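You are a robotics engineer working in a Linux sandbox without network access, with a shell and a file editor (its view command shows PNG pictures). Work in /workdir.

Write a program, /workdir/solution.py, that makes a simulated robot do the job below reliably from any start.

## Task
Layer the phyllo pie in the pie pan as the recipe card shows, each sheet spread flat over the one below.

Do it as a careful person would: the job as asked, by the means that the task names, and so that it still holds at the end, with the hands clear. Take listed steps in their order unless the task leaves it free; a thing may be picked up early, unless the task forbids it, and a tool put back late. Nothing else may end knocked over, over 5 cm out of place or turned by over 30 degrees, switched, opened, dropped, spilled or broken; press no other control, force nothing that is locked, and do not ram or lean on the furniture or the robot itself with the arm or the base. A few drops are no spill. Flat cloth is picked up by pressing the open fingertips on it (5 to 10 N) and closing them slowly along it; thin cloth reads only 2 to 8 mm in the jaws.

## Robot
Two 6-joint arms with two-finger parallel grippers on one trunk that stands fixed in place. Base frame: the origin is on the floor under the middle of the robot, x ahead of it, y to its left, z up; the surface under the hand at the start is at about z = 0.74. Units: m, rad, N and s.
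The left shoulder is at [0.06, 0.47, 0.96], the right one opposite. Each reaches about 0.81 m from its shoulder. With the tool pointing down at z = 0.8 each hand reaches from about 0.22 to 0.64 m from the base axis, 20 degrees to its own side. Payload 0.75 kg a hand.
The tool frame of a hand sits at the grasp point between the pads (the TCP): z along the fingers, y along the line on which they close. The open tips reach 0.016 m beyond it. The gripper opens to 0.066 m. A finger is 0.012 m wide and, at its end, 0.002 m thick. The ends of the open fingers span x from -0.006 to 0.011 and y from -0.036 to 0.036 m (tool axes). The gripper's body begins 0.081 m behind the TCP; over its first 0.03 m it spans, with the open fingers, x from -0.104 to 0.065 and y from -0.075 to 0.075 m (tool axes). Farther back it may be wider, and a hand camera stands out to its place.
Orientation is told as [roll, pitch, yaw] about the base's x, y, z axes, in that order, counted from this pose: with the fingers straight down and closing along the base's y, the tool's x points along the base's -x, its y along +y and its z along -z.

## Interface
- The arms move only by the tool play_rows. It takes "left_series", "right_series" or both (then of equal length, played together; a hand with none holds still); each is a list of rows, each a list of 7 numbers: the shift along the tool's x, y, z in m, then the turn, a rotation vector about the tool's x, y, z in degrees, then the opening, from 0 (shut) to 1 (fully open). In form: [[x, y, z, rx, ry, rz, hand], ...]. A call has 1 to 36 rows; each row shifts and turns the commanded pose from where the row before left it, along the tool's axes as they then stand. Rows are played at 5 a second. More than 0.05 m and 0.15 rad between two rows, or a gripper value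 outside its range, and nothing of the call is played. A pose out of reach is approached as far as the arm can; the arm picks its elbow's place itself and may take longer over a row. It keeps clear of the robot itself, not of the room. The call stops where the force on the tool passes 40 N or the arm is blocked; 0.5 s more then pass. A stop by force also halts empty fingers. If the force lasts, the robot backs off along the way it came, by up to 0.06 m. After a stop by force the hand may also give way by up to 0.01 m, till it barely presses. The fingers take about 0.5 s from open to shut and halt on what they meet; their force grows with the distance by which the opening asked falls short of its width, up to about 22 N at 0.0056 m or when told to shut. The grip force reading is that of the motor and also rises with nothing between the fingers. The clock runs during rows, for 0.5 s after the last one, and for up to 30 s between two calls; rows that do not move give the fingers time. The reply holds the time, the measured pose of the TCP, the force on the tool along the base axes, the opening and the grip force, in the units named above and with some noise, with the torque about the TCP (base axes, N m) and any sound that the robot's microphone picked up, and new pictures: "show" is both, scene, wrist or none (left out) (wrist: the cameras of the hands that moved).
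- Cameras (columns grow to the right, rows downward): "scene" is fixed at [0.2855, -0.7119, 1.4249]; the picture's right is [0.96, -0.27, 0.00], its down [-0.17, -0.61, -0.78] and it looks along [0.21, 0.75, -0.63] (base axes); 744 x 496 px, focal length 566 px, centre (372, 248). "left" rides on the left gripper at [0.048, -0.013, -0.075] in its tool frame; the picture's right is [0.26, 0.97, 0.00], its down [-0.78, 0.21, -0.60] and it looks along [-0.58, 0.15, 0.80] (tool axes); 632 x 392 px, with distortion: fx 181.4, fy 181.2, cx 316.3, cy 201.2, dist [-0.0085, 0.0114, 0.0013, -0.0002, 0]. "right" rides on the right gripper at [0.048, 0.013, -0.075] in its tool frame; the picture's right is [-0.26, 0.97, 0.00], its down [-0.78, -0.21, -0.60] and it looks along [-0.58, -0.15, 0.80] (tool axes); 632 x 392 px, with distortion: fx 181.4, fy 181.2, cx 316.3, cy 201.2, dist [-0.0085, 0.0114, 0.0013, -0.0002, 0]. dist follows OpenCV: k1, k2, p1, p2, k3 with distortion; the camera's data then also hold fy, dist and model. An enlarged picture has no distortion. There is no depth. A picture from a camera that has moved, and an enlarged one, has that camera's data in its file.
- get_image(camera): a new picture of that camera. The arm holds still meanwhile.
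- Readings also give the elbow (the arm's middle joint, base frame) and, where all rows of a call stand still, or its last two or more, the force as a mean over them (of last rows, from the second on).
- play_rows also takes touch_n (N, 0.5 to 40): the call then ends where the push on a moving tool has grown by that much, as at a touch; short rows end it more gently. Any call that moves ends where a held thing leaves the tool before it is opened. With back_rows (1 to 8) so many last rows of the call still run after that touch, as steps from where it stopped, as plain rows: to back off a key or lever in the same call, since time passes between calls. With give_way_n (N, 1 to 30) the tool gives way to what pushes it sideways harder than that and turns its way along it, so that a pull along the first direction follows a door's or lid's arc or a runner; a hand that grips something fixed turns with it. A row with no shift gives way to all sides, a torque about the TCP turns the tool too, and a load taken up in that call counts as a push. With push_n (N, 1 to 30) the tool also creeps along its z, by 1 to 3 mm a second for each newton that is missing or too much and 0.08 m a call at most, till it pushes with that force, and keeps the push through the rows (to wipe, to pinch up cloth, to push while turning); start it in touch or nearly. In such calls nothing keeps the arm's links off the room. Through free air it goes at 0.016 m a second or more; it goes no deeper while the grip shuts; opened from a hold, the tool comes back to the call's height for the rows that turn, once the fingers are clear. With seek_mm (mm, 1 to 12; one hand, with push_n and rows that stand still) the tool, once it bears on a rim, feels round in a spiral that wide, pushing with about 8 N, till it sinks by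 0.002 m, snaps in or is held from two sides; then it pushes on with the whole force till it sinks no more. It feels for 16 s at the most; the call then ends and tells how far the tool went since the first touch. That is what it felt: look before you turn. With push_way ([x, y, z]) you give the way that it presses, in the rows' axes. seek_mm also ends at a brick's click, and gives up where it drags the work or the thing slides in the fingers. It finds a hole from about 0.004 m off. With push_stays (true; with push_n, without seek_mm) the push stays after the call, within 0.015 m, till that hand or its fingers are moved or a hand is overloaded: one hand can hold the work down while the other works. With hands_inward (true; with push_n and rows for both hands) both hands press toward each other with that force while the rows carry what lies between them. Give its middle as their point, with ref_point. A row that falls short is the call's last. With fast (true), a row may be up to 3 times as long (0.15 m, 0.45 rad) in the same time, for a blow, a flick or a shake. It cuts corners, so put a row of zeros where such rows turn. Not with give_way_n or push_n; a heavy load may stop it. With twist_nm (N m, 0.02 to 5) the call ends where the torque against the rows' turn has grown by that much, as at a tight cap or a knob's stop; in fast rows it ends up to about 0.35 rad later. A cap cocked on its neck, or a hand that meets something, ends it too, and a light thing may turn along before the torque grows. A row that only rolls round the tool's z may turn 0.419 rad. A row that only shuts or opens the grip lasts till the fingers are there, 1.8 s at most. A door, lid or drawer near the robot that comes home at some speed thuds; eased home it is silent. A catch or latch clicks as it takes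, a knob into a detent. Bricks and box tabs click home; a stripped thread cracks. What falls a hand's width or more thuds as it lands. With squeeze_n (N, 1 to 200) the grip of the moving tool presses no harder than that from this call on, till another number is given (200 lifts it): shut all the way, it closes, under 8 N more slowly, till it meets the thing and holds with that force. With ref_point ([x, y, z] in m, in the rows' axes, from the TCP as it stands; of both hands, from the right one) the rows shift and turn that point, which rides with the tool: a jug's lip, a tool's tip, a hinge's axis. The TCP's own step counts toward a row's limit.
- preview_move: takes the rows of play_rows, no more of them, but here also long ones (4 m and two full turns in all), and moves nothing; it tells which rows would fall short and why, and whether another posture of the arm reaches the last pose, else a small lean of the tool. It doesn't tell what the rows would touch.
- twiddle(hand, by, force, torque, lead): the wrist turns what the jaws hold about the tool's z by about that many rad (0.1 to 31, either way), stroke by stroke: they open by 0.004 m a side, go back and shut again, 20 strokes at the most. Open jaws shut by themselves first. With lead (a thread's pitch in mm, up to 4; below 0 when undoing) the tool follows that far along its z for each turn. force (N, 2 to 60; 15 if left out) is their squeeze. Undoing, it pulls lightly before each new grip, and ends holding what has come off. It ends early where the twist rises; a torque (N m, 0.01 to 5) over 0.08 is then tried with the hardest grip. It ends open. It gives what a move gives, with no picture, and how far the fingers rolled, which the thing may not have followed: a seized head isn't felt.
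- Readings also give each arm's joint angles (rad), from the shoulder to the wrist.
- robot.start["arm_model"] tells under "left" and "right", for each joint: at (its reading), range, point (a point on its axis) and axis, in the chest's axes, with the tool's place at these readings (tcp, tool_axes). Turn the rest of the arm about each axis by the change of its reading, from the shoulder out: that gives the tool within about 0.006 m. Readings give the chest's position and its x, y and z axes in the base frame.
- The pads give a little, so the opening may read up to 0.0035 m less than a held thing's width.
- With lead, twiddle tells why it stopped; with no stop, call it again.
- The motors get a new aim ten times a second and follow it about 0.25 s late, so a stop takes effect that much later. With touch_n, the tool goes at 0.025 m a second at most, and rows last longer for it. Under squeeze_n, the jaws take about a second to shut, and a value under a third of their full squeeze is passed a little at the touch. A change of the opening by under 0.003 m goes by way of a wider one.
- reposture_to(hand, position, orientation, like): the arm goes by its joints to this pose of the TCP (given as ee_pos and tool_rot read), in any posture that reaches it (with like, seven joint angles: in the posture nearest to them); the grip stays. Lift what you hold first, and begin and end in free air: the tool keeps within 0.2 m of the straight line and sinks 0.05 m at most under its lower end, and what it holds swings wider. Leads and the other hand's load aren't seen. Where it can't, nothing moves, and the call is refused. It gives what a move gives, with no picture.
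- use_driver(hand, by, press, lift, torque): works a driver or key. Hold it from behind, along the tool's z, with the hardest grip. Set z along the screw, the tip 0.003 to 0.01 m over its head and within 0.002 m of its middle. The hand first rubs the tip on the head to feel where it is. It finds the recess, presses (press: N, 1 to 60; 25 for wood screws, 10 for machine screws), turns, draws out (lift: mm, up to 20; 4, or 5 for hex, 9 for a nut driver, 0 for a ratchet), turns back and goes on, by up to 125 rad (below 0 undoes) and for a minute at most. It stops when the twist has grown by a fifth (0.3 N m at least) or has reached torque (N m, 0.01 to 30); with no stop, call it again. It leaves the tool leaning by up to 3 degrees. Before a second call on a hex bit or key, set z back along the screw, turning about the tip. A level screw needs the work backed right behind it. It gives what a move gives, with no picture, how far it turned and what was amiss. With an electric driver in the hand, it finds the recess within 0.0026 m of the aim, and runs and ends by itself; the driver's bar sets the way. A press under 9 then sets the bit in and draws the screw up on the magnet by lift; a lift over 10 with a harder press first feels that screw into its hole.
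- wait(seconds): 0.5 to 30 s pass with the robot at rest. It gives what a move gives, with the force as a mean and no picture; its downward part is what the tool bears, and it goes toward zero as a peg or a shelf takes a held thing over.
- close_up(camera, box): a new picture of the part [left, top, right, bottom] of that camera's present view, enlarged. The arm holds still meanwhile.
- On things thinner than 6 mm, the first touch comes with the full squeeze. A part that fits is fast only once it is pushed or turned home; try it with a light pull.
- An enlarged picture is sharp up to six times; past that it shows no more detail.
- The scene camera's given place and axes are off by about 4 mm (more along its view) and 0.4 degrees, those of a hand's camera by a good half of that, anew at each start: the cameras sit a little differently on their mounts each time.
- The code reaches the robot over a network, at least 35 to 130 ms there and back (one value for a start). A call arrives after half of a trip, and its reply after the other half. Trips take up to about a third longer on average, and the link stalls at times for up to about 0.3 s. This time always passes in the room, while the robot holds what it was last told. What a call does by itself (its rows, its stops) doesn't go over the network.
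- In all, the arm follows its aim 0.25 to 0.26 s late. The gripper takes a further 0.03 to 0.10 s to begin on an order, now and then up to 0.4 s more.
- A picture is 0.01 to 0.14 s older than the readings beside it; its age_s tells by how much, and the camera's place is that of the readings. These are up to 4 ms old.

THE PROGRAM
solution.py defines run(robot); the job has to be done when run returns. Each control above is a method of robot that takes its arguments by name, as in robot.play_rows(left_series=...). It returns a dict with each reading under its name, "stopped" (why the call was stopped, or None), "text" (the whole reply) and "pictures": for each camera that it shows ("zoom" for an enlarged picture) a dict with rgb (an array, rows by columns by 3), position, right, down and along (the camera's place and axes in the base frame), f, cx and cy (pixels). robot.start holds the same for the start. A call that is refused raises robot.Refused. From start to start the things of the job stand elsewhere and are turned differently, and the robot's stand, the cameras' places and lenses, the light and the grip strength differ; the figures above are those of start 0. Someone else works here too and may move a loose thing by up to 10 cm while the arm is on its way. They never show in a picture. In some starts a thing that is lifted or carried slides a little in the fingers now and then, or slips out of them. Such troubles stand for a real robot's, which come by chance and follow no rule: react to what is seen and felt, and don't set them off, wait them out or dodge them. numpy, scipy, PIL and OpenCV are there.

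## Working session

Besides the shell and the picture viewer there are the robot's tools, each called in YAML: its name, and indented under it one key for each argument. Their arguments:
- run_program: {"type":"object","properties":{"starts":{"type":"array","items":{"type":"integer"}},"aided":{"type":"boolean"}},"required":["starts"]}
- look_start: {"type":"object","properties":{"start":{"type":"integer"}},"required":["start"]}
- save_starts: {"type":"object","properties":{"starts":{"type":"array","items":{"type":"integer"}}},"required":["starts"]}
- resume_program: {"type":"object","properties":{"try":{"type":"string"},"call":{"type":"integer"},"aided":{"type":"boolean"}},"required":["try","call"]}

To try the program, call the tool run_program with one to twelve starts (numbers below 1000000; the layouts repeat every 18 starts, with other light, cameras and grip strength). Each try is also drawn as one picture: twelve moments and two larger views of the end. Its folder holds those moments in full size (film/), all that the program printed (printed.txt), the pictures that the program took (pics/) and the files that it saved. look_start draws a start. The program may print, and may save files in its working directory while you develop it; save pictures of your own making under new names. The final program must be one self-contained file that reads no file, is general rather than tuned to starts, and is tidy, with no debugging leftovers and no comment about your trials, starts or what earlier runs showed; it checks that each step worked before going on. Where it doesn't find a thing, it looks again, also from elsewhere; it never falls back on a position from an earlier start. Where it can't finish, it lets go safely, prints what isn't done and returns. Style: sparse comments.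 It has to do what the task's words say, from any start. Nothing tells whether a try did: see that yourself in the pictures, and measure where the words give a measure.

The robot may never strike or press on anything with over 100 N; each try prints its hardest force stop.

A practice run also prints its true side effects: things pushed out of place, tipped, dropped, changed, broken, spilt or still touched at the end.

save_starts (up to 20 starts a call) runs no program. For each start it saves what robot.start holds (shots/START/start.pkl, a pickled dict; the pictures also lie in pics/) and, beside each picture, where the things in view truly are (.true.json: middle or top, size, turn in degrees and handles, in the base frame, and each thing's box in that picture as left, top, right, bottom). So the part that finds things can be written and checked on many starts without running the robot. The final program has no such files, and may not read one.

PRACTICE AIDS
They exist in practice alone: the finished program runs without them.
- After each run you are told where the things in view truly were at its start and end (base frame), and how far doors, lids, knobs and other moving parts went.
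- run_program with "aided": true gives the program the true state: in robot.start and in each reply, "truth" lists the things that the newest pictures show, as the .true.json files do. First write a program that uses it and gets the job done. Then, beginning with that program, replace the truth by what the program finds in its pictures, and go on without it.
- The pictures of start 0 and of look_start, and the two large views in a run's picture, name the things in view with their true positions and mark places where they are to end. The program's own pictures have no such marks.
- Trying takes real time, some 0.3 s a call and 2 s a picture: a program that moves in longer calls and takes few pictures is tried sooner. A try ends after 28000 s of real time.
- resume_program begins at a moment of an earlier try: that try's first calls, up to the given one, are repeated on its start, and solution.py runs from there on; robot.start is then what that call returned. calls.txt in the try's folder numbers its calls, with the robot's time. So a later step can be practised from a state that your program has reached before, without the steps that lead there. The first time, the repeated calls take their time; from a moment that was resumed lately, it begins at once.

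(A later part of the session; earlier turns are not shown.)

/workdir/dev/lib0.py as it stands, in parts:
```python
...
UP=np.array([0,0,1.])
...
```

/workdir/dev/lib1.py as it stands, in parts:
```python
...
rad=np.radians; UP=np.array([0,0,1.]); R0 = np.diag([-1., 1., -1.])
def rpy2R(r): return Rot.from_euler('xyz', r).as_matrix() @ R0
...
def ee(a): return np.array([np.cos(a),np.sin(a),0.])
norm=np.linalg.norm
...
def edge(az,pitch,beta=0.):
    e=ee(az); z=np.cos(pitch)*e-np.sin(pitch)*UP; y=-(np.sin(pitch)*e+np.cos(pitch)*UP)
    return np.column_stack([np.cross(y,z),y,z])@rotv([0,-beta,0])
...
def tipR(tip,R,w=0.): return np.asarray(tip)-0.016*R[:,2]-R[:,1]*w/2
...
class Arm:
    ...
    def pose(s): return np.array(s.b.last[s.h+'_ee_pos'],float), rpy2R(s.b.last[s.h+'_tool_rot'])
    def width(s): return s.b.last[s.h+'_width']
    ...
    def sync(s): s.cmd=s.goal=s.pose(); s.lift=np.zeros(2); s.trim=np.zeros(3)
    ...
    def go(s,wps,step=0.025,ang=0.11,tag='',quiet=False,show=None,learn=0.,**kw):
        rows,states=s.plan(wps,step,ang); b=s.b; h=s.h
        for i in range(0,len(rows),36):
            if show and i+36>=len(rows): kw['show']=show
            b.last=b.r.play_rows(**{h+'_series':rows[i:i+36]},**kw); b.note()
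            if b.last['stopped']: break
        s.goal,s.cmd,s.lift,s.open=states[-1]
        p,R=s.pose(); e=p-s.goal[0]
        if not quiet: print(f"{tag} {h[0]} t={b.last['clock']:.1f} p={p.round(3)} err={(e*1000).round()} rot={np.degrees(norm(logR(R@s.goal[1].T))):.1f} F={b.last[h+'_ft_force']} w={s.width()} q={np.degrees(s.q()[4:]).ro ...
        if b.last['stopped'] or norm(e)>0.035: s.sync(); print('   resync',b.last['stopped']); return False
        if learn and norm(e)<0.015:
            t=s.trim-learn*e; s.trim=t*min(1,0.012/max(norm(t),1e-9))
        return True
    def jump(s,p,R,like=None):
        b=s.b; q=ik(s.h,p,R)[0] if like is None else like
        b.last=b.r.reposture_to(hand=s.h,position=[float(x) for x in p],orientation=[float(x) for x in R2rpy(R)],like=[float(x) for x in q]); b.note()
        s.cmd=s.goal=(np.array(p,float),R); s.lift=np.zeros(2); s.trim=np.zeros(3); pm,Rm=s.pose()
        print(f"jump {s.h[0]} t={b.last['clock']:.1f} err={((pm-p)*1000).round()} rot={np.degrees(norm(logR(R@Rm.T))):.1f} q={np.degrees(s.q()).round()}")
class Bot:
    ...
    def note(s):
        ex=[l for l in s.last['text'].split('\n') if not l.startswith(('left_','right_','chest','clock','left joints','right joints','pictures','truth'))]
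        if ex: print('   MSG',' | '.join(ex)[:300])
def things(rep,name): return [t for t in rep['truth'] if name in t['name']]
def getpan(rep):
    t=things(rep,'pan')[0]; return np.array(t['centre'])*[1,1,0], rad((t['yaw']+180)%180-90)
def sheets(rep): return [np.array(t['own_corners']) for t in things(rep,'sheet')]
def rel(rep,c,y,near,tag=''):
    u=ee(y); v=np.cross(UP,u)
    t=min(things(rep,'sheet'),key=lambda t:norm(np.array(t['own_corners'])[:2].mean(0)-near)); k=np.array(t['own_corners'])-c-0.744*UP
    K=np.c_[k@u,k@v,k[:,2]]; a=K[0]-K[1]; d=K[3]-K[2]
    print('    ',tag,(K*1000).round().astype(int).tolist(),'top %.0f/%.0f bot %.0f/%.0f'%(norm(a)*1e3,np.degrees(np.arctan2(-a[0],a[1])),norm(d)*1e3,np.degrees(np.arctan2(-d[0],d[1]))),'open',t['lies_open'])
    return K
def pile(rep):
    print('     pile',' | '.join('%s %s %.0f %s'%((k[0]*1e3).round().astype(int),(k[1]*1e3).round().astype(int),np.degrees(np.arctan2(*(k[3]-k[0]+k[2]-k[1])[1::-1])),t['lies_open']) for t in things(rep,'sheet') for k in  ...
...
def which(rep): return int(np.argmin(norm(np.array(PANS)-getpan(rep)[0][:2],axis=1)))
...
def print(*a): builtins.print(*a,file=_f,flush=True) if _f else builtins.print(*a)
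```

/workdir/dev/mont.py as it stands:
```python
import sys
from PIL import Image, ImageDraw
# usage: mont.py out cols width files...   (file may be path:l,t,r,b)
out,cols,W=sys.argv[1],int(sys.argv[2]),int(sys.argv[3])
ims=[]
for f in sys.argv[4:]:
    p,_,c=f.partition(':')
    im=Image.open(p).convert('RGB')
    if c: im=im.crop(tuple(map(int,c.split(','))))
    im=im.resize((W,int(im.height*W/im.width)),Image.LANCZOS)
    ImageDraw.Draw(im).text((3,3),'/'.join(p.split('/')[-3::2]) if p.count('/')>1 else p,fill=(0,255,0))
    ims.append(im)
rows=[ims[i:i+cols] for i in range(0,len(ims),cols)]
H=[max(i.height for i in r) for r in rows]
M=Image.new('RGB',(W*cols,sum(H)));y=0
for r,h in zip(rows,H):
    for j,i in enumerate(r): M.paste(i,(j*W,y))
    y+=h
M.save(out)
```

run_program:
  starts: [8,2,5,11]
  aided: true

```text
start 8: the program ran to its end; ended at 35 s after 15 calls; force stops 0; side effects: pie sheet is still touched; picture: runs/010_start8/film.png
truly, at the start (base frame, m): half phyllo sheet middle [0.522, -0.358, 0.77], its own corners [[0.407, -0.262, 0.763], [0.397, -0.44, 0.763], [0.639, -0.454, 0.77], [0.649, -0.276, 0.77]], 100% lying open; half phyllo sheet middle [0.524, -0.323, 0.77], its own corners [[0.41, -0.228, 0.762], [0.399, -0.405, 0.763], [0.641, -0.419, 0.771], [0.651, -0.241, 0.77]], 100% lying open; half phyllo sheet middle [0.526, -0.288, 0.77], its own corners [[0.411, -0.193, 0.762], [0.401, -0.37, 0.764], [0.643, -0.384, 0.771], [0.653, -0.206, 0.77]], 100% lying open; butter pat middle [0.358, 0.191, 0.75], turned -44.0 degrees; butter pat middle [0.405, 0.131, 0.753], turned -3.0 degrees; feta slice middle [0.404, 0.354, 0.75], turned 81.0 degrees; feta slice middle [0.526, 0.308, 0.753], turned -128.0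 degrees; pie pan middle [0.506, -0.039, 0.752], turned -92.0 degrees; dough board middle [0.544, -0.324, 0.755], turned -93.0 degrees; filling board middle [0.469, 0.234, 0.744], turned -81.0 degrees
truly, at the end (base frame, m): half phyllo sheet middle [0.548, -0.358, 0.77], its own corners [[0.433, -0.261, 0.77], [0.421, -0.438, 0.77], [0.663, -0.455, 0.769], [0.675, -0.277, 0.768]], 100% lying open; half phyllo sheet middle [0.55, -0.323, 0.77], its own corners [[0.435, -0.226, 0.77], [0.423, -0.403, 0.771], [0.665, -0.42, 0.769], [0.677, -0.242, 0.768]], 100% lying open; half phyllo sheet middle [0.662, -0.296, 0.952], its own corners [[0.625, -0.212, 1.035], [0.595, -0.372, 1.017], [0.765, -0.35, 0.882], [0.679, -0.223, 0.834]], 39% lying open; butter pat middle [0.358, 0.191, 0.75], turned -44.0 degrees; butter pat middle [0.405, 0.131, 0.753], turned -3.0 degrees; feta slice middle [0.404, 0.354, 0.75], turned 81.0 degrees; feta slice middle [0.526, 0.308, 0.753], turned -128.0 degrees; pie pan middle [0.506, -0.039, 0.752], turned -92.0 degrees; dough board middle [0.544, -0.324, 0.755], turned -93.0 degrees; recipe card middle [0.816, -0.031, 0.873], turned -90.0 degrees

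start 2: the program ran to its end; ended at 45 s after 15 calls; force stops 0; side effects: pie sheet is still touched; picture: runs/010_start2/film.png
truly, at the start (base frame, m): half phyllo sheet middle [0.453, -0.386, 0.77], its own corners [[0.371, -0.26, 0.763], [0.309, -0.427, 0.763], [0.535, -0.512, 0.77], [0.598, -0.345, 0.77]], 100% lying open; half phyllo sheet middle [0.465, -0.353, 0.77], its own corners [[0.384, -0.228, 0.762], [0.321, -0.394, 0.763], [0.548, -0.479, 0.771], [0.61, -0.312, 0.77]], 100% lying open; half phyllo sheet middle [0.477, -0.32, 0.77], its own corners [[0.396, -0.195, 0.762], [0.333, -0.361, 0.764], [0.56, -0.446, 0.771], [0.622, -0.28, 0.77]], 100% lying open; butter pat middle [0.304, 0.285, 0.745], turned 121.0 degrees; butter pat middle [0.556, 0.135, 0.753], turned 13.0 degrees; feta slice middle [0.357, 0.146, 0.751], turned -82.0 degrees; feta slice middle [0.428, 0.342, 0.75], turned -125.0 degrees; pie pan middle [0.455, -0.034, 0.752], turned -90.0 degrees; filling board middle [0.489, 0.208, 0.744], turned -97.0 degrees; dough board middle [0.484, -0.36, 0.755], turned -111.0 degrees
truly, at the end (base frame, m): half phyllo sheet middle [0.471, -0.388, 0.77], its own corners [[0.391, -0.26, 0.77], [0.325, -0.425, 0.77], [0.551, -0.515, 0.77], [0.617, -0.35, 0.77]], 100% lying open; half phyllo sheet middle [0.484, -0.355, 0.771], its own corners [[0.404, -0.228, 0.77], [0.338, -0.393, 0.771], [0.563, -0.483, 0.77], [0.629, -0.318, 0.77]], 100% lying open; half phyllo sheet middle [0.6, -0.365, 0.942], its own corners [[0.539, -0.277, 0.968], [0.553, -0.402, 0.939], [0.669, -0.475, 0.882], [0.655, -0.306, 0.83]], 49% lying open; butter pat middle [0.304, 0.285, 0.745], turned 121.0 degrees; butter pat middle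 [0.556, 0.135, 0.753], turned 13.0 degrees; feta slice middle [0.357, 0.146, 0.751], turned -82.0 degrees; feta slice middle [0.428, 0.342, 0.75], turned -125.0 degrees; pie pan middle [0.455, -0.034, 0.752], turned -90.0 degrees; dough board middle [0.484, -0.36, 0.755], turned -111.0 degrees; recipe card middle [0.777, -0.123, 0.873], turned -95.0 degrees

start 5: the program ran to its end; ended at 21 s after 10 calls; force stops 0; side effects: pie sheet is still touched; picture: runs/010_start5/film.png
truly, at the start (base frame, m): half phyllo sheet middle [0.387, -0.363, 0.77], its own corners [[0.263, -0.279, 0.763], [0.27, -0.457, 0.763], [0.512, -0.447, 0.77], [0.504, -0.269, 0.77]], 100% lying open; half phyllo sheet middle [0.385, -0.328, 0.77], its own corners [[0.262, -0.245, 0.762], [0.269, -0.422, 0.763], [0.51, -0.412, 0.771], [0.503, -0.234, 0.77]], 100% lying open; half phyllo sheet middle [0.384, -0.293, 0.77], its own corners [[0.26, -0.21, 0.762], [0.267, -0.387, 0.764], [0.509, -0.377, 0.771], [0.501, -0.199, 0.77]], 100% lying open; butter pat middle [0.285, 0.137, 0.745], turned -105.0 degrees; butter pat middle [0.583, 0.34, 0.753], turned -33.0 degrees; feta slice middle [0.321, 0.291, 0.745], turned -64.0 degrees; feta slice middle [0.578, 0.145, 0.753], turned -166.0 degrees; pie pan middle [0.472, -0.052, 0.752], turned -90.0 degrees; filling board middle [0.511, 0.243, 0.744], turned -91.0 degrees; dough board middle [0.405, -0.327, 0.755], turned -88.0 degrees
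truly, at the end (base frame, m): half phyllo sheet middle [0.389, -0.361, 0.77], its own corners [[0.264, -0.278, 0.766], [0.271, -0.455, 0.766], [0.514, -0.445, 0.77], [0.506, -0.268, 0.77]], 100% lying open; half phyllo sheet middle [0.387, -0.327, 0.77], its own corners [[0.263, -0.243, 0.766], [0.27, -0.42, 0.766], [0.512, -0.411, 0.771], [0.505, -0.233, 0.77]], 100% lying open; half phyllo sheet middle [0.483, -0.303, 0.944], its own corners [[0.435, -0.23, 0.941], [0.437, -0.361, 0.953], [0.521, -0.411, 0.871], [0.476, -0.245, 0.826]], 24% lying open; butter pat middle [0.285, 0.137, 0.745], turned -105.0 degrees; butter pat middle [0.583, 0.34, 0.753], turned -33.0 degrees; feta slice middle [0.321, 0.291, 0.745], turned -64.0 degrees; feta slice middle [0.578, 0.145, 0.753], turned -166.0 degrees; pie pan middle [0.472, -0.052, 0.752], turned -90.0 degrees; dough board middle [0.405, -0.327, 0.755], turned -88.0 degrees

start 11: the program ran to its end; ended at 23 s after 10 calls; force stops 0; side effects: pie sheet is still touched; picture: runs/010_start11/film.png
truly, at the start (base frame, m): half phyllo sheet middle [0.527, -0.33, 0.77], its own corners [[0.388, -0.275, 0.763], [0.433, -0.447, 0.763], [0.667, -0.385, 0.77], [0.622, -0.213, 0.77]], 100% lying open; half phyllo sheet middle [0.518, -0.297, 0.77], its own corners [[0.379, -0.241, 0.762], [0.424, -0.413, 0.763], [0.658, -0.352, 0.771], [0.613, -0.179, 0.77]], 100% lying open; half phyllo sheet middle [0.509, -0.263, 0.77], its own corners [[0.37, -0.207, 0.762], [0.415, -0.379, 0.764], [0.649, -0.318, 0.771], [0.604, -0.146, 0.77]], 100% lying open; butter pat middle [0.554, 0.422, 0.745], turned 11.0 degrees; butter pat middle [0.571, 0.327, 0.753], turned 43.0 degrees; feta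 slice middle [0.344, 0.305, 0.745], turned -21.0 degrees; feta slice middle [0.44, 0.23, 0.753], turned 20.0 degrees; pie pan middle [0.472, 0.032, 0.752], turned -88.0 degrees; filling board middle [0.5, 0.27, 0.744], turned -90.0 degrees; dough board middle [0.538, -0.291, 0.755], turned -75.0 degrees
truly, at the end (base frame, m): half phyllo sheet middle [0.527, -0.331, 0.77], its own corners [[0.388, -0.275, 0.762], [0.433, -0.447, 0.762], [0.667, -0.386, 0.77], [0.621, -0.214, 0.77]], 100% lying open; half phyllo sheet middle [0.517, -0.297, 0.77], its own corners [[0.379, -0.241, 0.761], [0.424, -0.413, 0.762], [0.657, -0.351, 0.771], [0.612, -0.179, 0.77]], 100% lying open; half phyllo sheet middle [0.572, -0.214, 0.924], its own corners [[0.578, -0.176, 0.963], [0.525, -0.169, 0.901], [0.559, -0.295, 0.81], [0.643, -0.143, 0.849]], 28% lying open; butter pat middle [0.554, 0.422, 0.745], turned 11.0 degrees; butter pat middle [0.571, 0.327, 0.753], turned 43.0 degrees; feta slice middle [0.344, 0.305, 0.745], turned -21.0 degrees; feta slice middle [0.44, 0.23, 0.753], turned 20.0 degrees; pie pan middle [0.472, 0.032, 0.752], turned -88.0 degrees; dough board middle [0.538, -0.291, 0.755], turned -75.0 degrees; recipe card middle [0.816, -0.089, 0.873], turned -90.0 degrees
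```

```bash
cd /workdir; for s in 8 2 5 11; do echo == $s; cut -c1-190 runs/010_start$s/log.txt | grep -v jump; done
```

```text
== 8
 r t=6.7 p=[ 0.459 -0.284  0.8  ] err=[-1.  1. -0.] rot=0.5 F=[0.6, -0.1, 1.8] w=0.0399 q=[ -0.  52. -62.]
   MSG stopped in row 6 (right hand): the force on the tool changed by as much as was asked; the commanded pose now lies on the row's line, as far along as the tool got
touch r t=8.4 p=[ 0.46  -0.284  0.787] err=[-0.  0. 17.] rot=0.3 F=[-1.5, 0.2, 2.7] w=0.0399 q=[ -0.  50. -62.]
   resync stopped in row 6 (right hand): the force on the tool changed by as much as was asked; the commanded pose now lies on the row's line, as far along as the tool got
pushed [ 0.4627 -0.2833  0.7875] [-4.1, -2.6, 13.0]
closed [ 0.4643 -0.2821  0.7874] [-1.6, -0.3, 8.2] 0.0002
     pile [ 431 -262  770] [ 421 -439  770] -3 1.0 | [ 433 -227  770] [ 423 -404  771] -3 1.0 | [ 435 -192  770] [ 425 -370  771] -3 1.0
 r t=18.2 p=[ 0.46  -0.285  0.847] err=[-0. -0. -3.] rot=0.2 F=[0.3, 0.0, -3.1] w=0.0002 q=[ -0.  58. -62.]
     pile [ 430 -262  770] [ 421 -440  770] -3 1.0 | [ 432 -227  770] [ 423 -405  771] -3 1.0 | [ 434 -192  770] [ 425 -370  771] -3 1.0
 r t=19.6 p=[ 0.481 -0.284  0.795] err=[-2.  0. -5.] rot=0.9 F=[-0.4, -1.0, 0.8] w=0.0394 q=[  0.  55. -63.]
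   MSG stopped in row 5 (right hand): the force on the tool changed by as much as was asked; the commanded pose now lies on the row's line, as far along as the tool got
touch r t=21.3 p=[ 0.481 -0.284  0.787] err=[-2.  0. 17.] rot=1.1 F=[-1.8, -0.3, 1.9] w=0.0394 q=[  0.  54. -63.]
   resync stopped in row 5 (right hand): the force on the tool changed by as much as was asked; the commanded pose now lies on the row's line, as far along as the tool got
pushed [ 0.4836 -0.2829  0.7872] [-3.5, -2.4, 13.0]
closed [ 0.4853 -0.2832  0.7874] [-0.7, 1.0, 8.1] 0.0015
     pile [ 435 -260  770] [ 421 -438  770] -4 1.0 | [ 437 -225  770] [ 424 -403  771] -4 1.0 | [ 431 -217  776] [ 433 -357  795] -1 0.87
 r t=30.4 p=[ 0.484 -0.283  0.846] err=[ 1.  1. -4.] rot=0.3 F=[-0.2, 0.6, -3.5] w=0.0015 q=[  0.  61. -63.]
     pile [ 433 -261  770] [ 421 -438  770] -4 1.0 | [ 435 -226  770] [ 423 -403  771] -4 1.0 | [ 452 -203  858] [ 420 -351  826] -2 0.83
 r t=33.0 p=[ 0.583 -0.303  0.999] err=[ 1.  2. -2.] rot=0.4 F=[-8.2, -2.8, -2.9] w=0.0015 q=[  0. 105. -69.]
     pile [ 433 -261  770] [ 421 -438  770] -4 1.0 | [ 435 -226  770] [ 423 -403  771] -4 1.0 | [ 570 -221 1011] [ 525 -374  992] -6 0.43
     hang [[-17, 81, 267], [-54, -74, 248], [103, -84, 96], [64, 79, 74]] top 161/-13 bot 169/13 open 0.43
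 r t=35.3 p=[ 0.623 -0.293  1.016] err=[-0. -2. -4.] rot=1.3 F=[7.6, 2.9, 0.2] w=0.0015 q=[-28.  43. -49.]
     hang [[0, 82, 287], [-24, -83, 265], [147, -52, 143], [51, 69, 88]] top 168/-8 bot 164/39 open 0.4
== 2
 r t=6.3 p=[ 0.411 -0.294  0.799] err=[ 0.  1. -1.] rot=0.6 F=[0.8, 0.8, 1.3] w=0.0297 q=[  0.  46. -43.]
   MSG stopped in row 5 (right hand): the force on the tool changed by as much as was asked; the commanded pose now lies on the row's line, as far along as the tool got
touch r t=7.9 p=[ 0.411 -0.296  0.788] err=[ 0.  0. 18.] rot=0.2 F=[0.5, 0.8, 3.1] w=0.0297 q=[ -0.  44. -43.]
   resync stopped in row 5 (right hand): the force on the tool changed by as much as was asked; the commanded pose now lies on the row's line, as far along as the tool got
pushed [ 0.4135 -0.294   0.7879] [-1.8, -1.5, 14.3]
closed [ 0.4155 -0.2941  0.7877] [-1.0, -1.4, 11.9] 0.0019
     pile [ 389 -260  770] [ 323 -425  770] -22 1.0 | [ 402 -228  770] [ 336 -393  771] -22 1.0 | [ 415 -196  770] [ 349 -360  772] -22 1.0
 r t=30.7 p=[ 0.41  -0.296  0.846] err=[-0. -1. -4.] rot=0.3 F=[0.3, -0.1, -3.3] w=0.0 q=[  0.  53. -43.]
     pile [ 389 -261  770] [ 323 -426  770] -22 1.0 | [ 402 -228  770] [ 335 -394  771] -22 1.0 | [ 414 -196  770] [ 349 -361  771] -22 1.0
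 r t=32.1 p=[ 0.423 -0.295  0.797] err=[-4.  2. -3.] rot=0.6 F=[0.5, 0.4, 1.7] w=0.0301 q=[  0.  47. -43.]
   MSG stopped in row 5 (right hand): the force on the tool changed by as much as was asked; the commanded pose now lies on the row's line, as far along as the tool got
touch r t=33.5 p=[ 0.423 -0.297  0.788] err=[-4. -0. 18.] rot=1.0 F=[-1.7, 0.0, 2.0] w=0.0301 q=[  0.  47. -43.]
   resync stopped in row 5 (right hand): the force on the tool changed by as much as was asked; the commanded pose now lies on the row's line, as far along as the tool got
pushed [ 0.4263 -0.2962  0.7876] [-2.9, -1.0, 14.4]
closed [ 0.4273 -0.2964  0.7875] [-2.1, -0.2, 9.7] 0.0017
     pile [ 392 -259  770] [ 326 -425  770] -22 1.0 | [ 405 -227  771] [ 338 -392  771] -22 1.0 | [ 398 -218  809] [ 354 -339  771] -18 0.93
 r t=40.1 p=[ 0.428 -0.297  0.845] err=[ 1.  0. -5.] rot=0.5 F=[0.6, -0.2, -3.3] w=0.0017 q=[  0.  55. -44.]
     pile [ 391 -260  770] [ 325 -425  770] -22 1.0 | [ 404 -228  770] [ 338 -393  771] -22 1.0 | [ 423 -205  852] [ 385 -334  771] -25 0.83
 r t=43.0 p=[ 0.56  -0.348  1.015] err=[ 2. -0. -5.] rot=0.2 F=[-7.4, -1.5, -2.2] w=0.0017 q=[ -0.  97. -55.]
     pile [ 391 -260  770] [ 325 -425  770] -22 1.0 | [ 404 -228  770] [ 338 -393  771] -22 1.0 | [ 578 -257 1025] [ 527 -374  937] -35 0.41
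     hang [[-16, 92, 281], [-21, -36, 193], [55, -81, 79], [94, 91, 99]] top 155/-2 bot 178/-13 open 0.41
 r t=45.2 p=[ 0.558 -0.35   1.015] err=[ 1. -2. -5.] rot=0.9 F=[5.3, 2.3, 0.4] w=0.0017 q=[-43.  49. -21.]
     hang [[-42, 60, 220], [13, -51, 195], [151, -75, 139], [80, 81, 90]] top 127/26 bot 178/25 open 0.52
== 5
 r t=6.6 p=[ 0.323 -0.298  0.8  ] err=[-0. -2.  0.] rot=0.2 F=[-0.2, 0.1, 2.4] w=0.0501 q=[  0.  38. -60.]
   MSG stopped in row 5 (right hand): the force on the tool changed by as much as was asked; the commanded pose now lies on the row's line, as far along as the tool got
touch r t=8.3 p=[ 0.324 -0.296  0.788] err=[ 1.  0. 18.] rot=0.3 F=[0.6, 0.4, 3.7] w=0.05 q=[ -0.  36. -59.]
   resync stopped in row 5 (right hand): the force on the tool changed by as much as was asked; the commanded pose now lies on the row's line, as far along as the tool got
pushed [ 0.3255 -0.2952  0.7875] [-2.5, -1.2, 13.7]
closed [ 0.3262 -0.2946  0.7875] [-0.5, -1.6, 10.6] 0.0015
     pile [ 264 -277  766] [ 271 -455  767] 2 1.0 | [ 262 -242  769] [ 270 -420  767] 2 1.0 | [ 255 -228  772] [ 272 -372  774] 2 0.92
 r t=15.8 p=[ 0.324 -0.296  0.85 ] err=[ 1. -0. -0.] rot=0.1 F=[-1.4, -0.1, -3.9] w=0.0014 q=[ -0.  48. -59.]
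     pile [ 264 -278  765] [ 271 -455  766] 2 1.0 | [ 263 -243  766] [ 270 -420  766] 2 1.0 | [ 250 -234  826] [ 273 -372  809] 4 0.79
 r t=18.8 p=[ 0.467 -0.291  1.016] err=[ 4. -1. -4.] rot=0.2 F=[-4.5, -2.2, -2.0] w=0.0014 q=[  0.  87. -69.]
     pile [ 264 -278  766] [ 271 -455  766] 2 1.0 | [ 263 -243  766] [ 270 -420  766] 2 1.0 | [ 392 -230  988] [ 415 -366  976] 1 0.28
     hang [[-72, 64, 244], [-55, -72, 232], [22, -94, 94], [2, 82, 85]] top 138/7 bot 177/6 open 0.28
 r t=20.9 p=[ 0.463 -0.292  1.016] err=[ 0. -2. -4.] rot=0.9 F=[4.1, 2.9, 0.7] w=0.0015 q=[-38.  36. -34.]
     hang [[-25, 63, 197], [-30, -68, 210], [55, -121, 127], [12, 46, 82]] top 132/-2 bot 178/14 open 0.24
== 11
 r t=6.8 p=[ 0.425 -0.21   0.798] err=[-1.  0. -2.] rot=0.5 F=[0.8, 0.1, 3.0] w=0.04 q=[  0.  53. -69.]
   MSG stopped in row 6 (right hand): the force on the tool changed by as much as was asked; the commanded pose now lies on the row's line, as far along as the tool got
touch r t=8.4 p=[ 0.427 -0.21   0.788] err=[ 0.  1. 18.] rot=0.2 F=[0.4, 0.4, 3.2] w=0.04 q=[  0.  51. -69.]
   resync stopped in row 6 (right hand): the force on the tool changed by as much as was asked; the commanded pose now lies on the row's line, as far along as the tool got
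pushed [ 0.43   -0.2079  0.7878] [-3.5, -2.6, 11.7]
closed [ 0.4311 -0.207   0.7877] [0.6, 0.7, 10.0] 0.0015
     pile [ 388 -275  763] [ 433 -447  764] 15 1.0 | [ 379 -241  762] [ 424 -413  764] 15 1.0 | [ 390 -204  792] [ 414 -353  767] 17 0.93
 r t=17.6 p=[ 0.428 -0.21   0.848] err=[ 1.  0. -2.] rot=0.4 F=[0.3, -0.1, -3.5] w=0.0015 q=[  0.  60. -69.]
     pile [ 388 -275  762] [ 433 -447  762] 15 1.0 | [ 379 -241  761] [ 424 -413  763] 15 1.0 | [ 384 -202  838] [ 403 -301  767] -3 0.76
 r t=20.5 p=[ 0.532 -0.191  1.001] err=[ 1.  3. -3.] rot=0.4 F=[-7.8, -4.7, -3.0] w=0.0015 q=[ -0. 106. -74.]
     pile [ 388 -275  762] [ 433 -447  762] 15 1.0 | [ 379 -241  761] [ 424 -413  762] 15 1.0 | [ 494 -169  972] [ 505 -264  904] -29 0.28
     hang [[-31, 31, 228], [-44, -64, 160], [90, -181, 120], [24, -32, 64]] top 117/-8 bot 172/24 open 0.28
 r t=22.7 p=[ 0.562 -0.176  1.016] err=[-1. -1. -4.] rot=1.0 F=[6.7, 4.2, 0.5] w=0.0014 q=[-24.  38. -56.]
     hang [[16, -4, 219], [-34, 17, 158], [-34, -113, 66], [89, 9, 105]] top 82/-113 bot 178/-45 open 0.28
```

```bash
cd /workdir; for s in 8 2 5; do ls runs/010_start$s/pics/*scene.png | tail -3; done > /tmp/l; python dev/mont.py pics/a.png 3 560 $(cat /tmp/l | sed 's/$/:100,0,660,373/') $(ls runs/010_start5/pics/*right.png | sed -n 2,4p)
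```

```text
(no output)
```

View /workdir/pics/a.png

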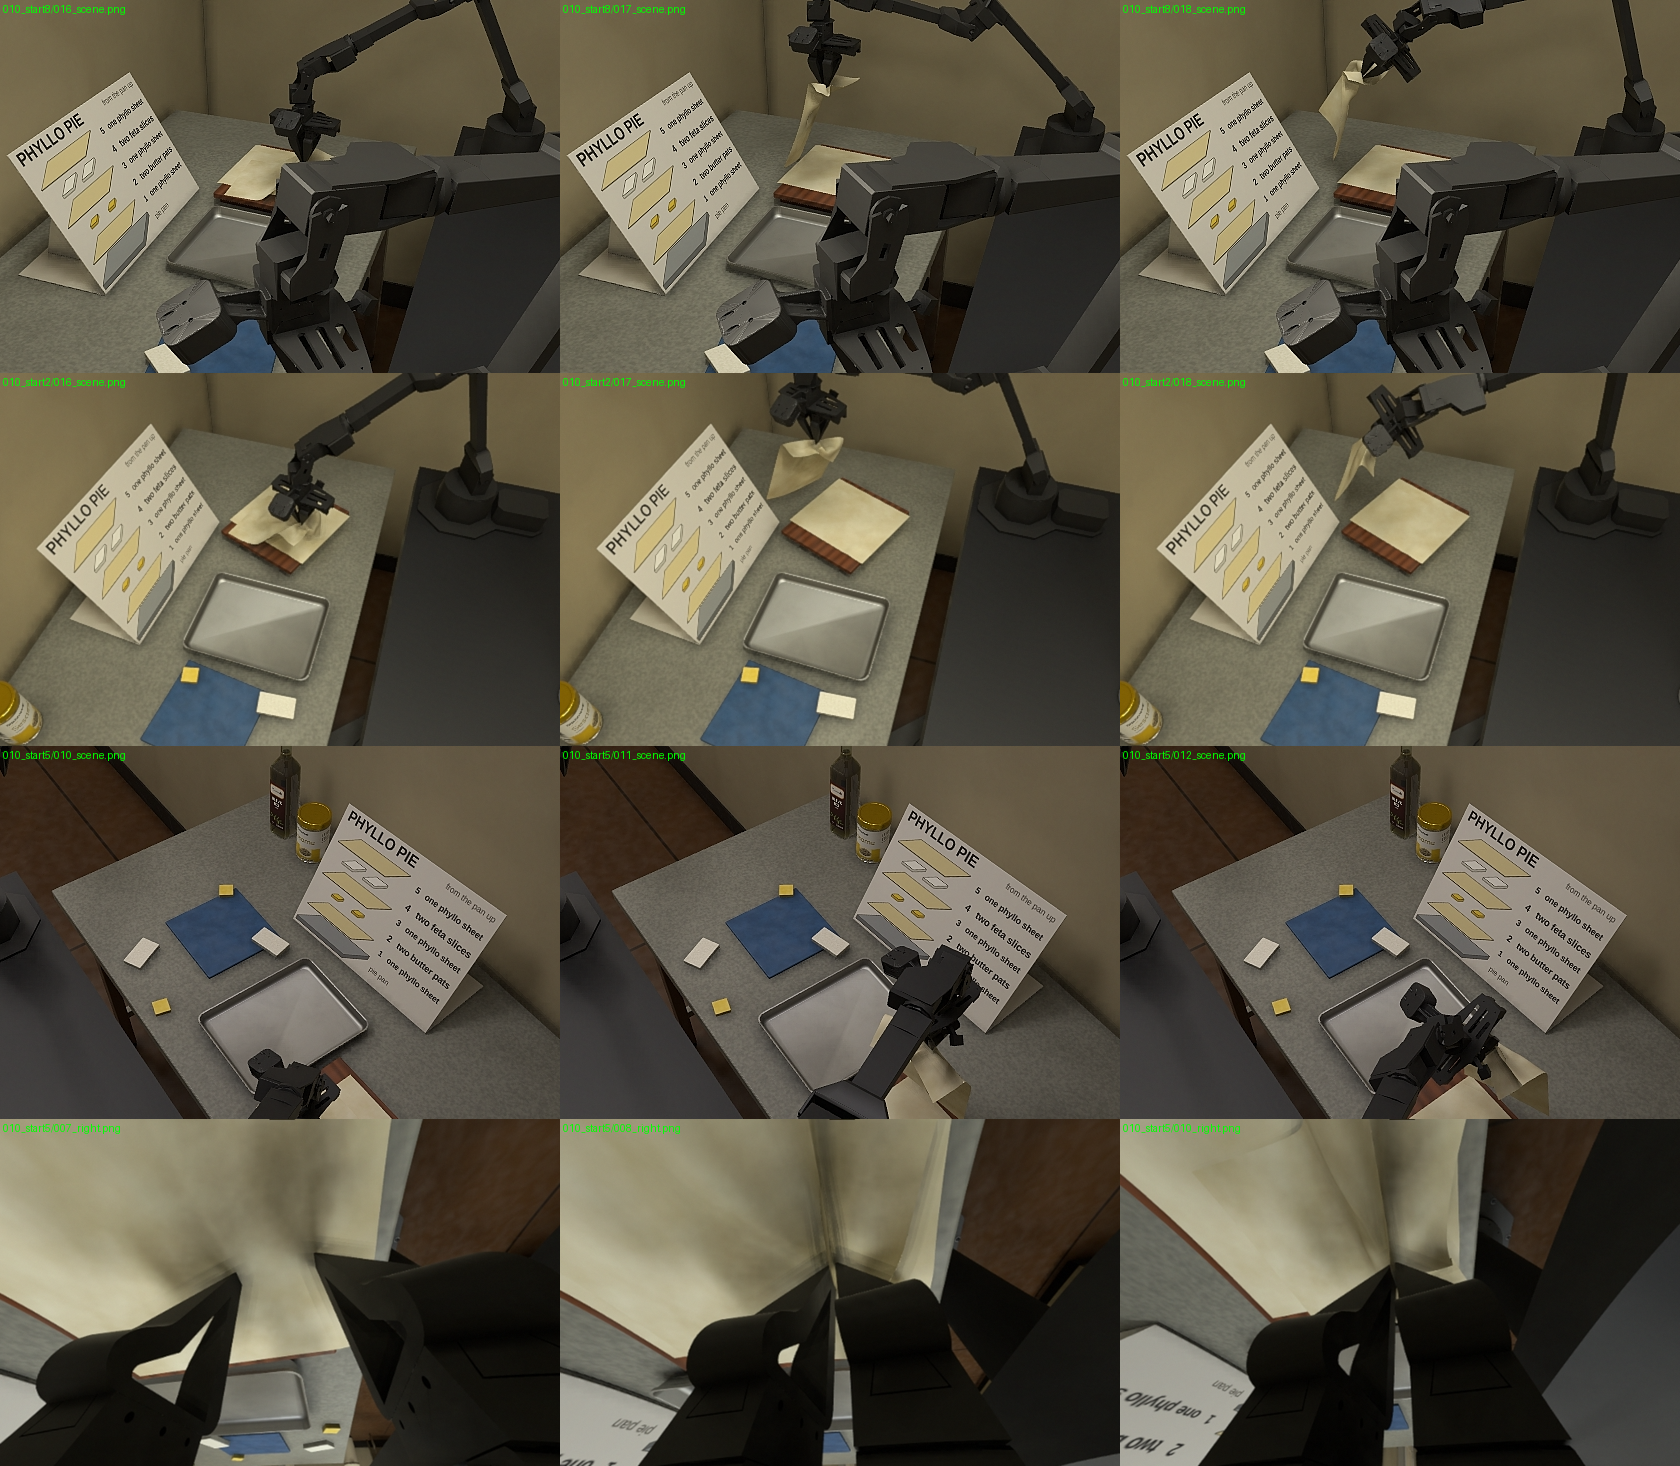

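```bash
cd /workdir; cat >> dev/lib1.py <<'E'
def score(K):
    e=[norm(K[i]-K[j])*1e3-n for i,j,n in ((0,1,178),(2,3,178),(0,3,242),(1,2,242),(0,2,300),(1,3,300))]
    d=K[3]-K[0]+K[2]-K[1]
    return 'short %s mid %s yaw %.0f'%(np.round(e).astype(int).tolist(),(K.mean(0)[:2]*1e3).round(),np.degrees(np.arctan2(d[1],d[0])))
def chain(L,mu=0.8,n=9,hmin=0.012):
    out=[]
    for l in np.r_[0,np.linspace(0.008,L-0.005,60)]:
        a=max(mu*l,1e-6); s=L-l; h=np.hypot(s,a)-a
        out.append((l+a*np.arcsinh(s/a),h))
    out=np.array(out); d=np.r_[0,np.cumsum(norm(np.diff(out,axis=0),axis=1))]; t=np.linspace(0,d[-1],n)
    return np.c_[np.interp(t,d,out[:,0]),np.maximum(hmin,np.interp(t,d,out[:,1]))]
def pinch(b,A,k,w=0.05,F=10,c=-0.089,a=0.03,tilt=3,beta=0,first=True,show=None):
    robot=b.r; d=k[3]-k[0]; y=np.arctan2(d[1],d[0]); K=k[0]*[1,1,0]; u=ee(y); v=np.cross(UP,u)
    R=edge(y,rad(90+tilt),rad(beta)); T=K+(a+w/2)*u+c*v
    if first: A.jump(tipR(T+0.86*UP,R),R)
    A.go([(tipR(T+0.81*UP,R),R,w/0.066),(tipR(T+0.782*UP,R),R)],step=0.02,learn=0.7,quiet=True)
    A.go([(tipR(T+0.76*UP,R),R)],step=0.004,touch_n=4,tag='touch',quiet=True)
    kw=dict(push_n=F,push_way=[float(x) for x in -R.T@UP]) if beta else dict(push_n=F)
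    b.last=robot.play_rows(right_series=[[0,0,0,0,0,0,w/0.066]]*4+[[0,0,0,0,0,0,float(w/0.066*(1-j/12))] for j in range(1,13)]+[[0,0,0,0,0,0,0]]*2,**kw); b.note()
    A.sync(); A.open=0
    A.go([(tipR(T+0.82*UP,R),R)],step=0.012,show=show,quiet=True); pile(b.last); print('PINCH',A.width())
    return A.width()>0.0008,T,y
E
sed -i "s/if ex: print('   MSG'/if ex and 'as was asked' not in ex[0]: print('   MSG'/; s/print('   resync',b.last\['stopped'\]); return False/print('   resync',str(b.last['stopped'])[:60]); return False/" dev/lib1.py
cat > dev/e9.py <<'E'
def run(robot):
    b=Bot(robot); A=b.R; n=which(robot.start); pc,py=getpan(robot.start); pu=ee(py)
    b.L.jump([0.15,0.7,1.15],rpy2R([0,0,rad(60)]))
    b.last={**b.last,**robot.get_image(camera='scene')}
    K0=sorted(sheets(robot.start),key=lambda k:-k[0][1])
    for i in range(3):
        tilt=2
        for tr in range(3):
            k=min(sheets(b.last),key=lambda k:norm(k[3][1:]-K0[i][3][1:]))
            ok,T,y=pinch(b,A,k,tilt=tilt,first=tr==0)
            if ok: break
            k2=min(sheets(b.last),key=lambda k:norm(k[3][1:]-K0[i][3][1:])); tilt+=2.5*np.sign(k2[3][0]-k[3][0])
        u=ee(y); L=0.162
        R=edge(y,rad(80))
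        A.go([(tipR(T+0.03*u+0.88*UP,R),R),(tipR(T+0.10*u+0.98*UP,R),R)],step=0.02,quiet=True)
        for rep,ph in enumerate([[70,45],[45,70],[70,45]][i]):
            R=edge(py,rad(ph)); C=chain(L)
            far=pc+0.121*pu+0.744*UP
            A.go([(tipR(far-0.02*pu+0.23*UP,R),R),(None,None,0,2)],step=0.025,quiet=True); rel(b.last,pc,py,A.pose()[0],'hang ph%d'%ph)
            W=[(tipR(far-0.02*pu+(L+0.03)*UP,R),R)]+[(tipR(far-max(X,0.02)*pu+(h+0.008)*UP,edge(py,rad(ph+(80-ph)*(X/L)**2))),edge(py,rad(ph+(80-ph)*(X/L)**2))) for X,h in C[1:]]
            A.go(W,step=0.025,quiet=True); K=rel(b.last,pc,py,A.pose()[0],'laid'); print('      ',score(K))
            if rep==0: A.go([(tipR(far-X*pu+(h+0.008)*UP,R),R) for X,h in ((L-0.03,0.07),(0.02,0.20))],step=0.025,quiet=True)
        A.go([(None,None,0.8,4)],quiet=True)
        A.go([(A.goal[0]+0.15*UP,None)],step=0.02,show='wrist',quiet=True); K=rel(b.last,pc,py,pc-0.12*pu+(0.744+0.002*i)*UP,'END'); print('      ',score(K))
E
cat dev/lib1.py dev/e9.py > solution.py
```

```text
(no output)
```

run_program:
  starts: [2,5,17,0]
  aided: true

```text
start 2: the program ran to its end; ended at 154 s after 53 calls; force stops 0; side effects: none; picture: runs/011_start2/film.png
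truly, at the start (base frame, m): half phyllo sheet middle [0.453, -0.386, 0.77], its own corners [[0.371, -0.26, 0.763], [0.309, -0.427, 0.763], [0.535, -0.512, 0.77], [0.598, -0.345, 0.77]], 100% lying open; half phyllo sheet middle [0.465, -0.353, 0.77], its own corners [[0.384, -0.228, 0.762], [0.321, -0.394, 0.763], [0.548, -0.479, 0.771], [0.61, -0.312, 0.77]], 100% lying open; half phyllo sheet middle [0.477, -0.32, 0.77], its own corners [[0.396, -0.195, 0.762], [0.333, -0.361, 0.764], [0.56, -0.446, 0.771], [0.622, -0.28, 0.77]], 100% lying open; butter pat middle [0.304, 0.285, 0.745], turned 121.0 degrees; butter pat middle [0.556, 0.135, 0.753], turned 13.0 degrees; feta slice middle [0.357, 0.146, 0.751], turned -82.0 degrees; feta slice middle [0.428, 0.342, 0.75], turned -125.0 degrees; pie pan middle [0.455, -0.034, 0.752], turned -90.0 degrees; filling board middle [0.489, 0.208, 0.744], turned -97.0 degrees; dough board middle [0.484, -0.36, 0.755], turned -111.0 degrees
truly, at the end (base frame, m): half phyllo sheet middle [0.474, -0.043, 0.776], its own corners [[0.394, 0.055, 0.782], [0.352, -0.03, 0.781], [0.53, -0.163, 0.757], [0.605, -0.008, 0.771]], 75% lying open; half phyllo sheet middle [0.502, -0.057, 0.76], its own corners [[0.519, 0.055, 0.744], [0.462, -0.088, 0.748], [0.449, -0.142, 0.782], [0.605, -0.091, 0.788]], 55% lying open; half phyllo sheet middle [0.473, -0.043, 0.746], its own corners [[0.361, 0.048, 0.744], [0.358, -0.128, 0.745], [0.589, -0.136, 0.746], [0.593, 0.042, 0.744]], 99% lying open; butter pat middle [0.304, 0.285, 0.745], turned 121.0 degrees; butter pat middle [0.556, 0.135, 0.753], turned 13.0 degrees; feta slice middle [0.357, 0.146, 0.751], turned -82.0 degrees; feta slice middle [0.428, 0.342, 0.75], turned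 -125.0 degrees; pie pan middle [0.455, -0.034, 0.752], turned -90.0 degrees; filling board middle [0.489, 0.208, 0.744], turned -97.0 degrees; dough board middle [0.485, -0.36, 0.755], turned -110.0 degrees; recipe card middle [0.777, -0.123, 0.873], turned -95.0 degrees

start 5: the program ran to its end; ended at 127 s after 45 calls; force stops 0; side effects: none; picture: runs/011_start5/film.png
truly, at the start (base frame, m): half phyllo sheet middle [0.387, -0.363, 0.77], its own corners [[0.263, -0.279, 0.763], [0.27, -0.457, 0.763], [0.512, -0.447, 0.77], [0.504, -0.269, 0.77]], 100% lying open; half phyllo sheet middle [0.385, -0.328, 0.77], its own corners [[0.262, -0.245, 0.762], [0.269, -0.422, 0.763], [0.51, -0.412, 0.771], [0.503, -0.234, 0.77]], 100% lying open; half phyllo sheet middle [0.384, -0.293, 0.77], its own corners [[0.26, -0.21, 0.762], [0.267, -0.387, 0.764], [0.509, -0.377, 0.771], [0.501, -0.199, 0.77]], 100% lying open; butter pat middle [0.285, 0.137, 0.745], turned -105.0 degrees; butter pat middle [0.583, 0.34, 0.753], turned -33.0 degrees; feta slice middle [0.321, 0.291, 0.745], turned -64.0 degrees; feta slice middle [0.578, 0.145, 0.753], turned -166.0 degrees; pie pan middle [0.472, -0.052, 0.752], turned -90.0 degrees; filling board middle [0.511, 0.243, 0.744], turned -91.0 degrees; dough board middle [0.405, -0.327, 0.755], turned -88.0 degrees
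truly, at the end (base frame, m): half phyllo sheet middle [0.409, -0.112, 0.761], its own corners [[0.405, 0.002, 0.744], [0.338, -0.091, 0.753], [0.336, -0.165, 0.758], [0.467, -0.104, 0.745]], 43% lying open; half phyllo sheet middle [0.457, -0.031, 0.757], its own corners [[0.536, 0.019, 0.774], [0.477, -0.072, 0.748], [0.332, -0.004, 0.79], [0.437, 0.009, 0.744]], 51% lying open; half phyllo sheet middle [0.52, -0.012, 0.761], its own corners [[0.583, -0.127, 0.744], [0.451, -0.053, 0.745], [0.442, 0.011, 0.773], [0.614, 0.01, 0.758]], 66% lying open; butter pat middle [0.285, 0.137, 0.745], turned -105.0 degrees; butter pat middle [0.583, 0.34, 0.753], turned -33.0 degrees; feta slice middle [0.321, 0.291, 0.745], turned -64.0 degrees; feta slice middle [0.578, 0.145, 0.753], turned -166.0 degrees; pie pan middle [0.476, -0.055, 0.752], turned -89.0 degrees; dough board middle [0.405, -0.327, 0.755], turned -88.0 degrees; recipe card middle [0.783, -0.02, 0.873], turned -85.0 degrees; filling board middle [0.511, 0.243, 0.744], turned -91.0 degrees

start 17: the program ran to its end; ended at 120 s after 41 calls; force stops 0; side effects: none; picture: runs/011_start17/film.png
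truly, at the start (base frame, m): half phyllo sheet middle [0.418, -0.413, 0.77], its own corners [[0.308, -0.313, 0.763], [0.289, -0.49, 0.763], [0.53, -0.514, 0.77], [0.548, -0.337, 0.77]], 100% lying open; half phyllo sheet middle [0.422, -0.378, 0.77], its own corners [[0.311, -0.278, 0.762], [0.293, -0.455, 0.763], [0.533, -0.479, 0.771], [0.552, -0.302, 0.77]], 100% lying open; half phyllo sheet middle [0.425, -0.344, 0.77], its own corners [[0.315, -0.243, 0.762], [0.296, -0.42, 0.764], [0.537, -0.444, 0.771], [0.555, -0.267, 0.77]], 100% lying open; butter pat middle [0.504, 0.109, 0.749], turned 24.0 degrees; butter pat middle [0.353, 0.167, 0.745], turned -41.0 degrees; feta slice middle [0.483, 0.373, 0.75], turned 106.0 degrees; feta slice middle [0.616, 0.34, 0.75], turned -137.0 degrees; pie pan middle [0.412, -0.073, 0.752], turned -96.0 degrees; dough board middle [0.442, -0.38, 0.755], turned -96.0 degrees; filling board middle [0.519, 0.228, 0.744], turned -103.0 degrees
truly, at the end (base frame, m): half phyllo sheet middle [0.413, -0.07, 0.754], its own corners [[0.3, 0.01, 0.781], [0.292, -0.134, 0.77], [0.527, -0.164, 0.745], [0.532, 0.014, 0.744]], 94% lying open; half phyllo sheet middle [0.386, -0.068, 0.75], its own corners [[0.283, 0.033, 0.764], [0.282, -0.131, 0.772], [0.479, -0.18, 0.745], [0.483, -0.029, 0.745]], 91% lying open; half phyllo sheet middle [0.38, -0.057, 0.748], its own corners [[0.281, 0.049, 0.765], [0.251, -0.109, 0.776], [0.477, -0.171, 0.744], [0.517, 0.002, 0.744]], 99% lying open; butter pat middle [0.504, 0.109, 0.749], turned 24.0 degrees; butter pat middle [0.353, 0.167, 0.745], turned -41.0 degrees; feta slice middle [0.483, 0.373, 0.75], turned 106.0 degrees; feta slice middle [0.616, 0.34, 0.75], turned -137.0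 degrees; pie pan middle [0.412, -0.073, 0.752], turned -96.0 degrees; dough board middle [0.442, -0.38, 0.755], turned -96.0 degrees; filling board middle [0.519, 0.228, 0.744], turned -103.0 degrees; recipe card middle [0.774, -0.138, 0.873], turned -77.0 degrees

start 0: the program crashed; ended at 98 s after 37 calls; force stops 0; side effects: none; picture: runs/011_start0/film.png
truly, at the start (base frame, m): half phyllo sheet middle [0.427, -0.329, 0.77], its own corners [[0.341, -0.206, 0.763], [0.284, -0.375, 0.763], [0.513, -0.452, 0.77], [0.57, -0.283, 0.77]], 100% lying open; half phyllo sheet middle [0.438, -0.296, 0.77], its own corners [[0.352, -0.173, 0.762], [0.295, -0.342, 0.763], [0.524, -0.419, 0.771], [0.581, -0.25, 0.77]], 100% lying open; half phyllo sheet middle [0.449, -0.263, 0.77], its own corners [[0.363, -0.14, 0.762], [0.306, -0.309, 0.764], [0.536, -0.386, 0.771], [0.592, -0.217, 0.77]], 100% lying open; butter pat middle [0.549, 0.219, 0.753], turned -139.0 degrees; butter pat middle [0.591, 0.322, 0.749], turned 65.0 degrees; feta slice middle [0.332, 0.189, 0.745], turned 46.0 degrees; feta slice middle [0.307, 0.293, 0.745], turned -49.0 degrees; pie pan middle [0.462, -0.002, 0.752], turned -89.0 degrees; filling board middle [0.48, 0.271, 0.744], turned -65.0 degrees; dough board middle [0.457, -0.302, 0.755], turned -109.0 degrees
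truly, at the end (base frame, m): half phyllo sheet middle [0.467, -0.056, 0.755], its own corners [[0.339, -0.034, 0.759], [0.467, -0.095, 0.752], [0.591, -0.119, 0.771], [0.532, 0.016, 0.744]], 75% lying open; half phyllo sheet middle [0.468, 0.021, 0.759], its own corners [[0.384, 0.122, 0.789], [0.382, -0.028, 0.758], [0.542, -0.1, 0.764], [0.551, 0.029, 0.768]], 82% lying open; half phyllo sheet middle [0.595, 0.098, 0.755], its own corners [[0.51, 0.2, 0.749], [0.668, 0.213, 0.74], [0.681, -0.017, 0.742], [0.512, -0.015, 0.747]], 88% lying open; butter pat middle [0.549, 0.219, 0.753], turned -139.0 degrees; butter pat middle [0.591, 0.322, 0.749], turned 65.0 degrees; feta slice middle [0.332, 0.189, 0.745], turned 46.0 degrees; feta slice middle [0.307, 0.293, 0.745], turned -49.0 degrees; pie pan middle [0.462, -0.002, 0.752], turned -89.0 degrees; filling board middle [0.48, 0.271, 0.744], turned -65.0 degrees; dough board middle [0.47, -0.308, 0.755], turned -110.0 degrees; recipe card middle [0.792, -0.036, 0.873], turned -85.0 degrees
Traceback (most recent call last):
  File "solution.py", line 141, in run
    ok,T,y=pinch(b,A,k,tilt=tilt,first=tr==0)
           ~~~~~^^^^^^^^^^^^^^^^^^^^^^^^^^^^^
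  File "solution.py", line 124, in pinch
    if first: A.jump(tipR(T+0.86*UP,R),R)
              ~~~~~~^^^^^^^^^^^^^^^^^^^^^
  File "solution.py", line 84, in jump
    b.last=b.r.reposture_to(hand=s.h,position=[float(x) for x in p],orientation=[float(x) for x in R2rpy(R)],like=[float(x) for x in q]); b.note()
           ~~~~~~~~~~~~~~~~^^^^^^^^^^^^^^^^^^^^^^^^^^^^^^^^^^^^^^^^^^^^^^^^^^^^^^^^^^^^^^^^^^^^^^^^^^^^^^^^^^^^^^^^^^^^^^^^^^^^^^^^^^^^^
Refused: it found no way there; nothing moved
```

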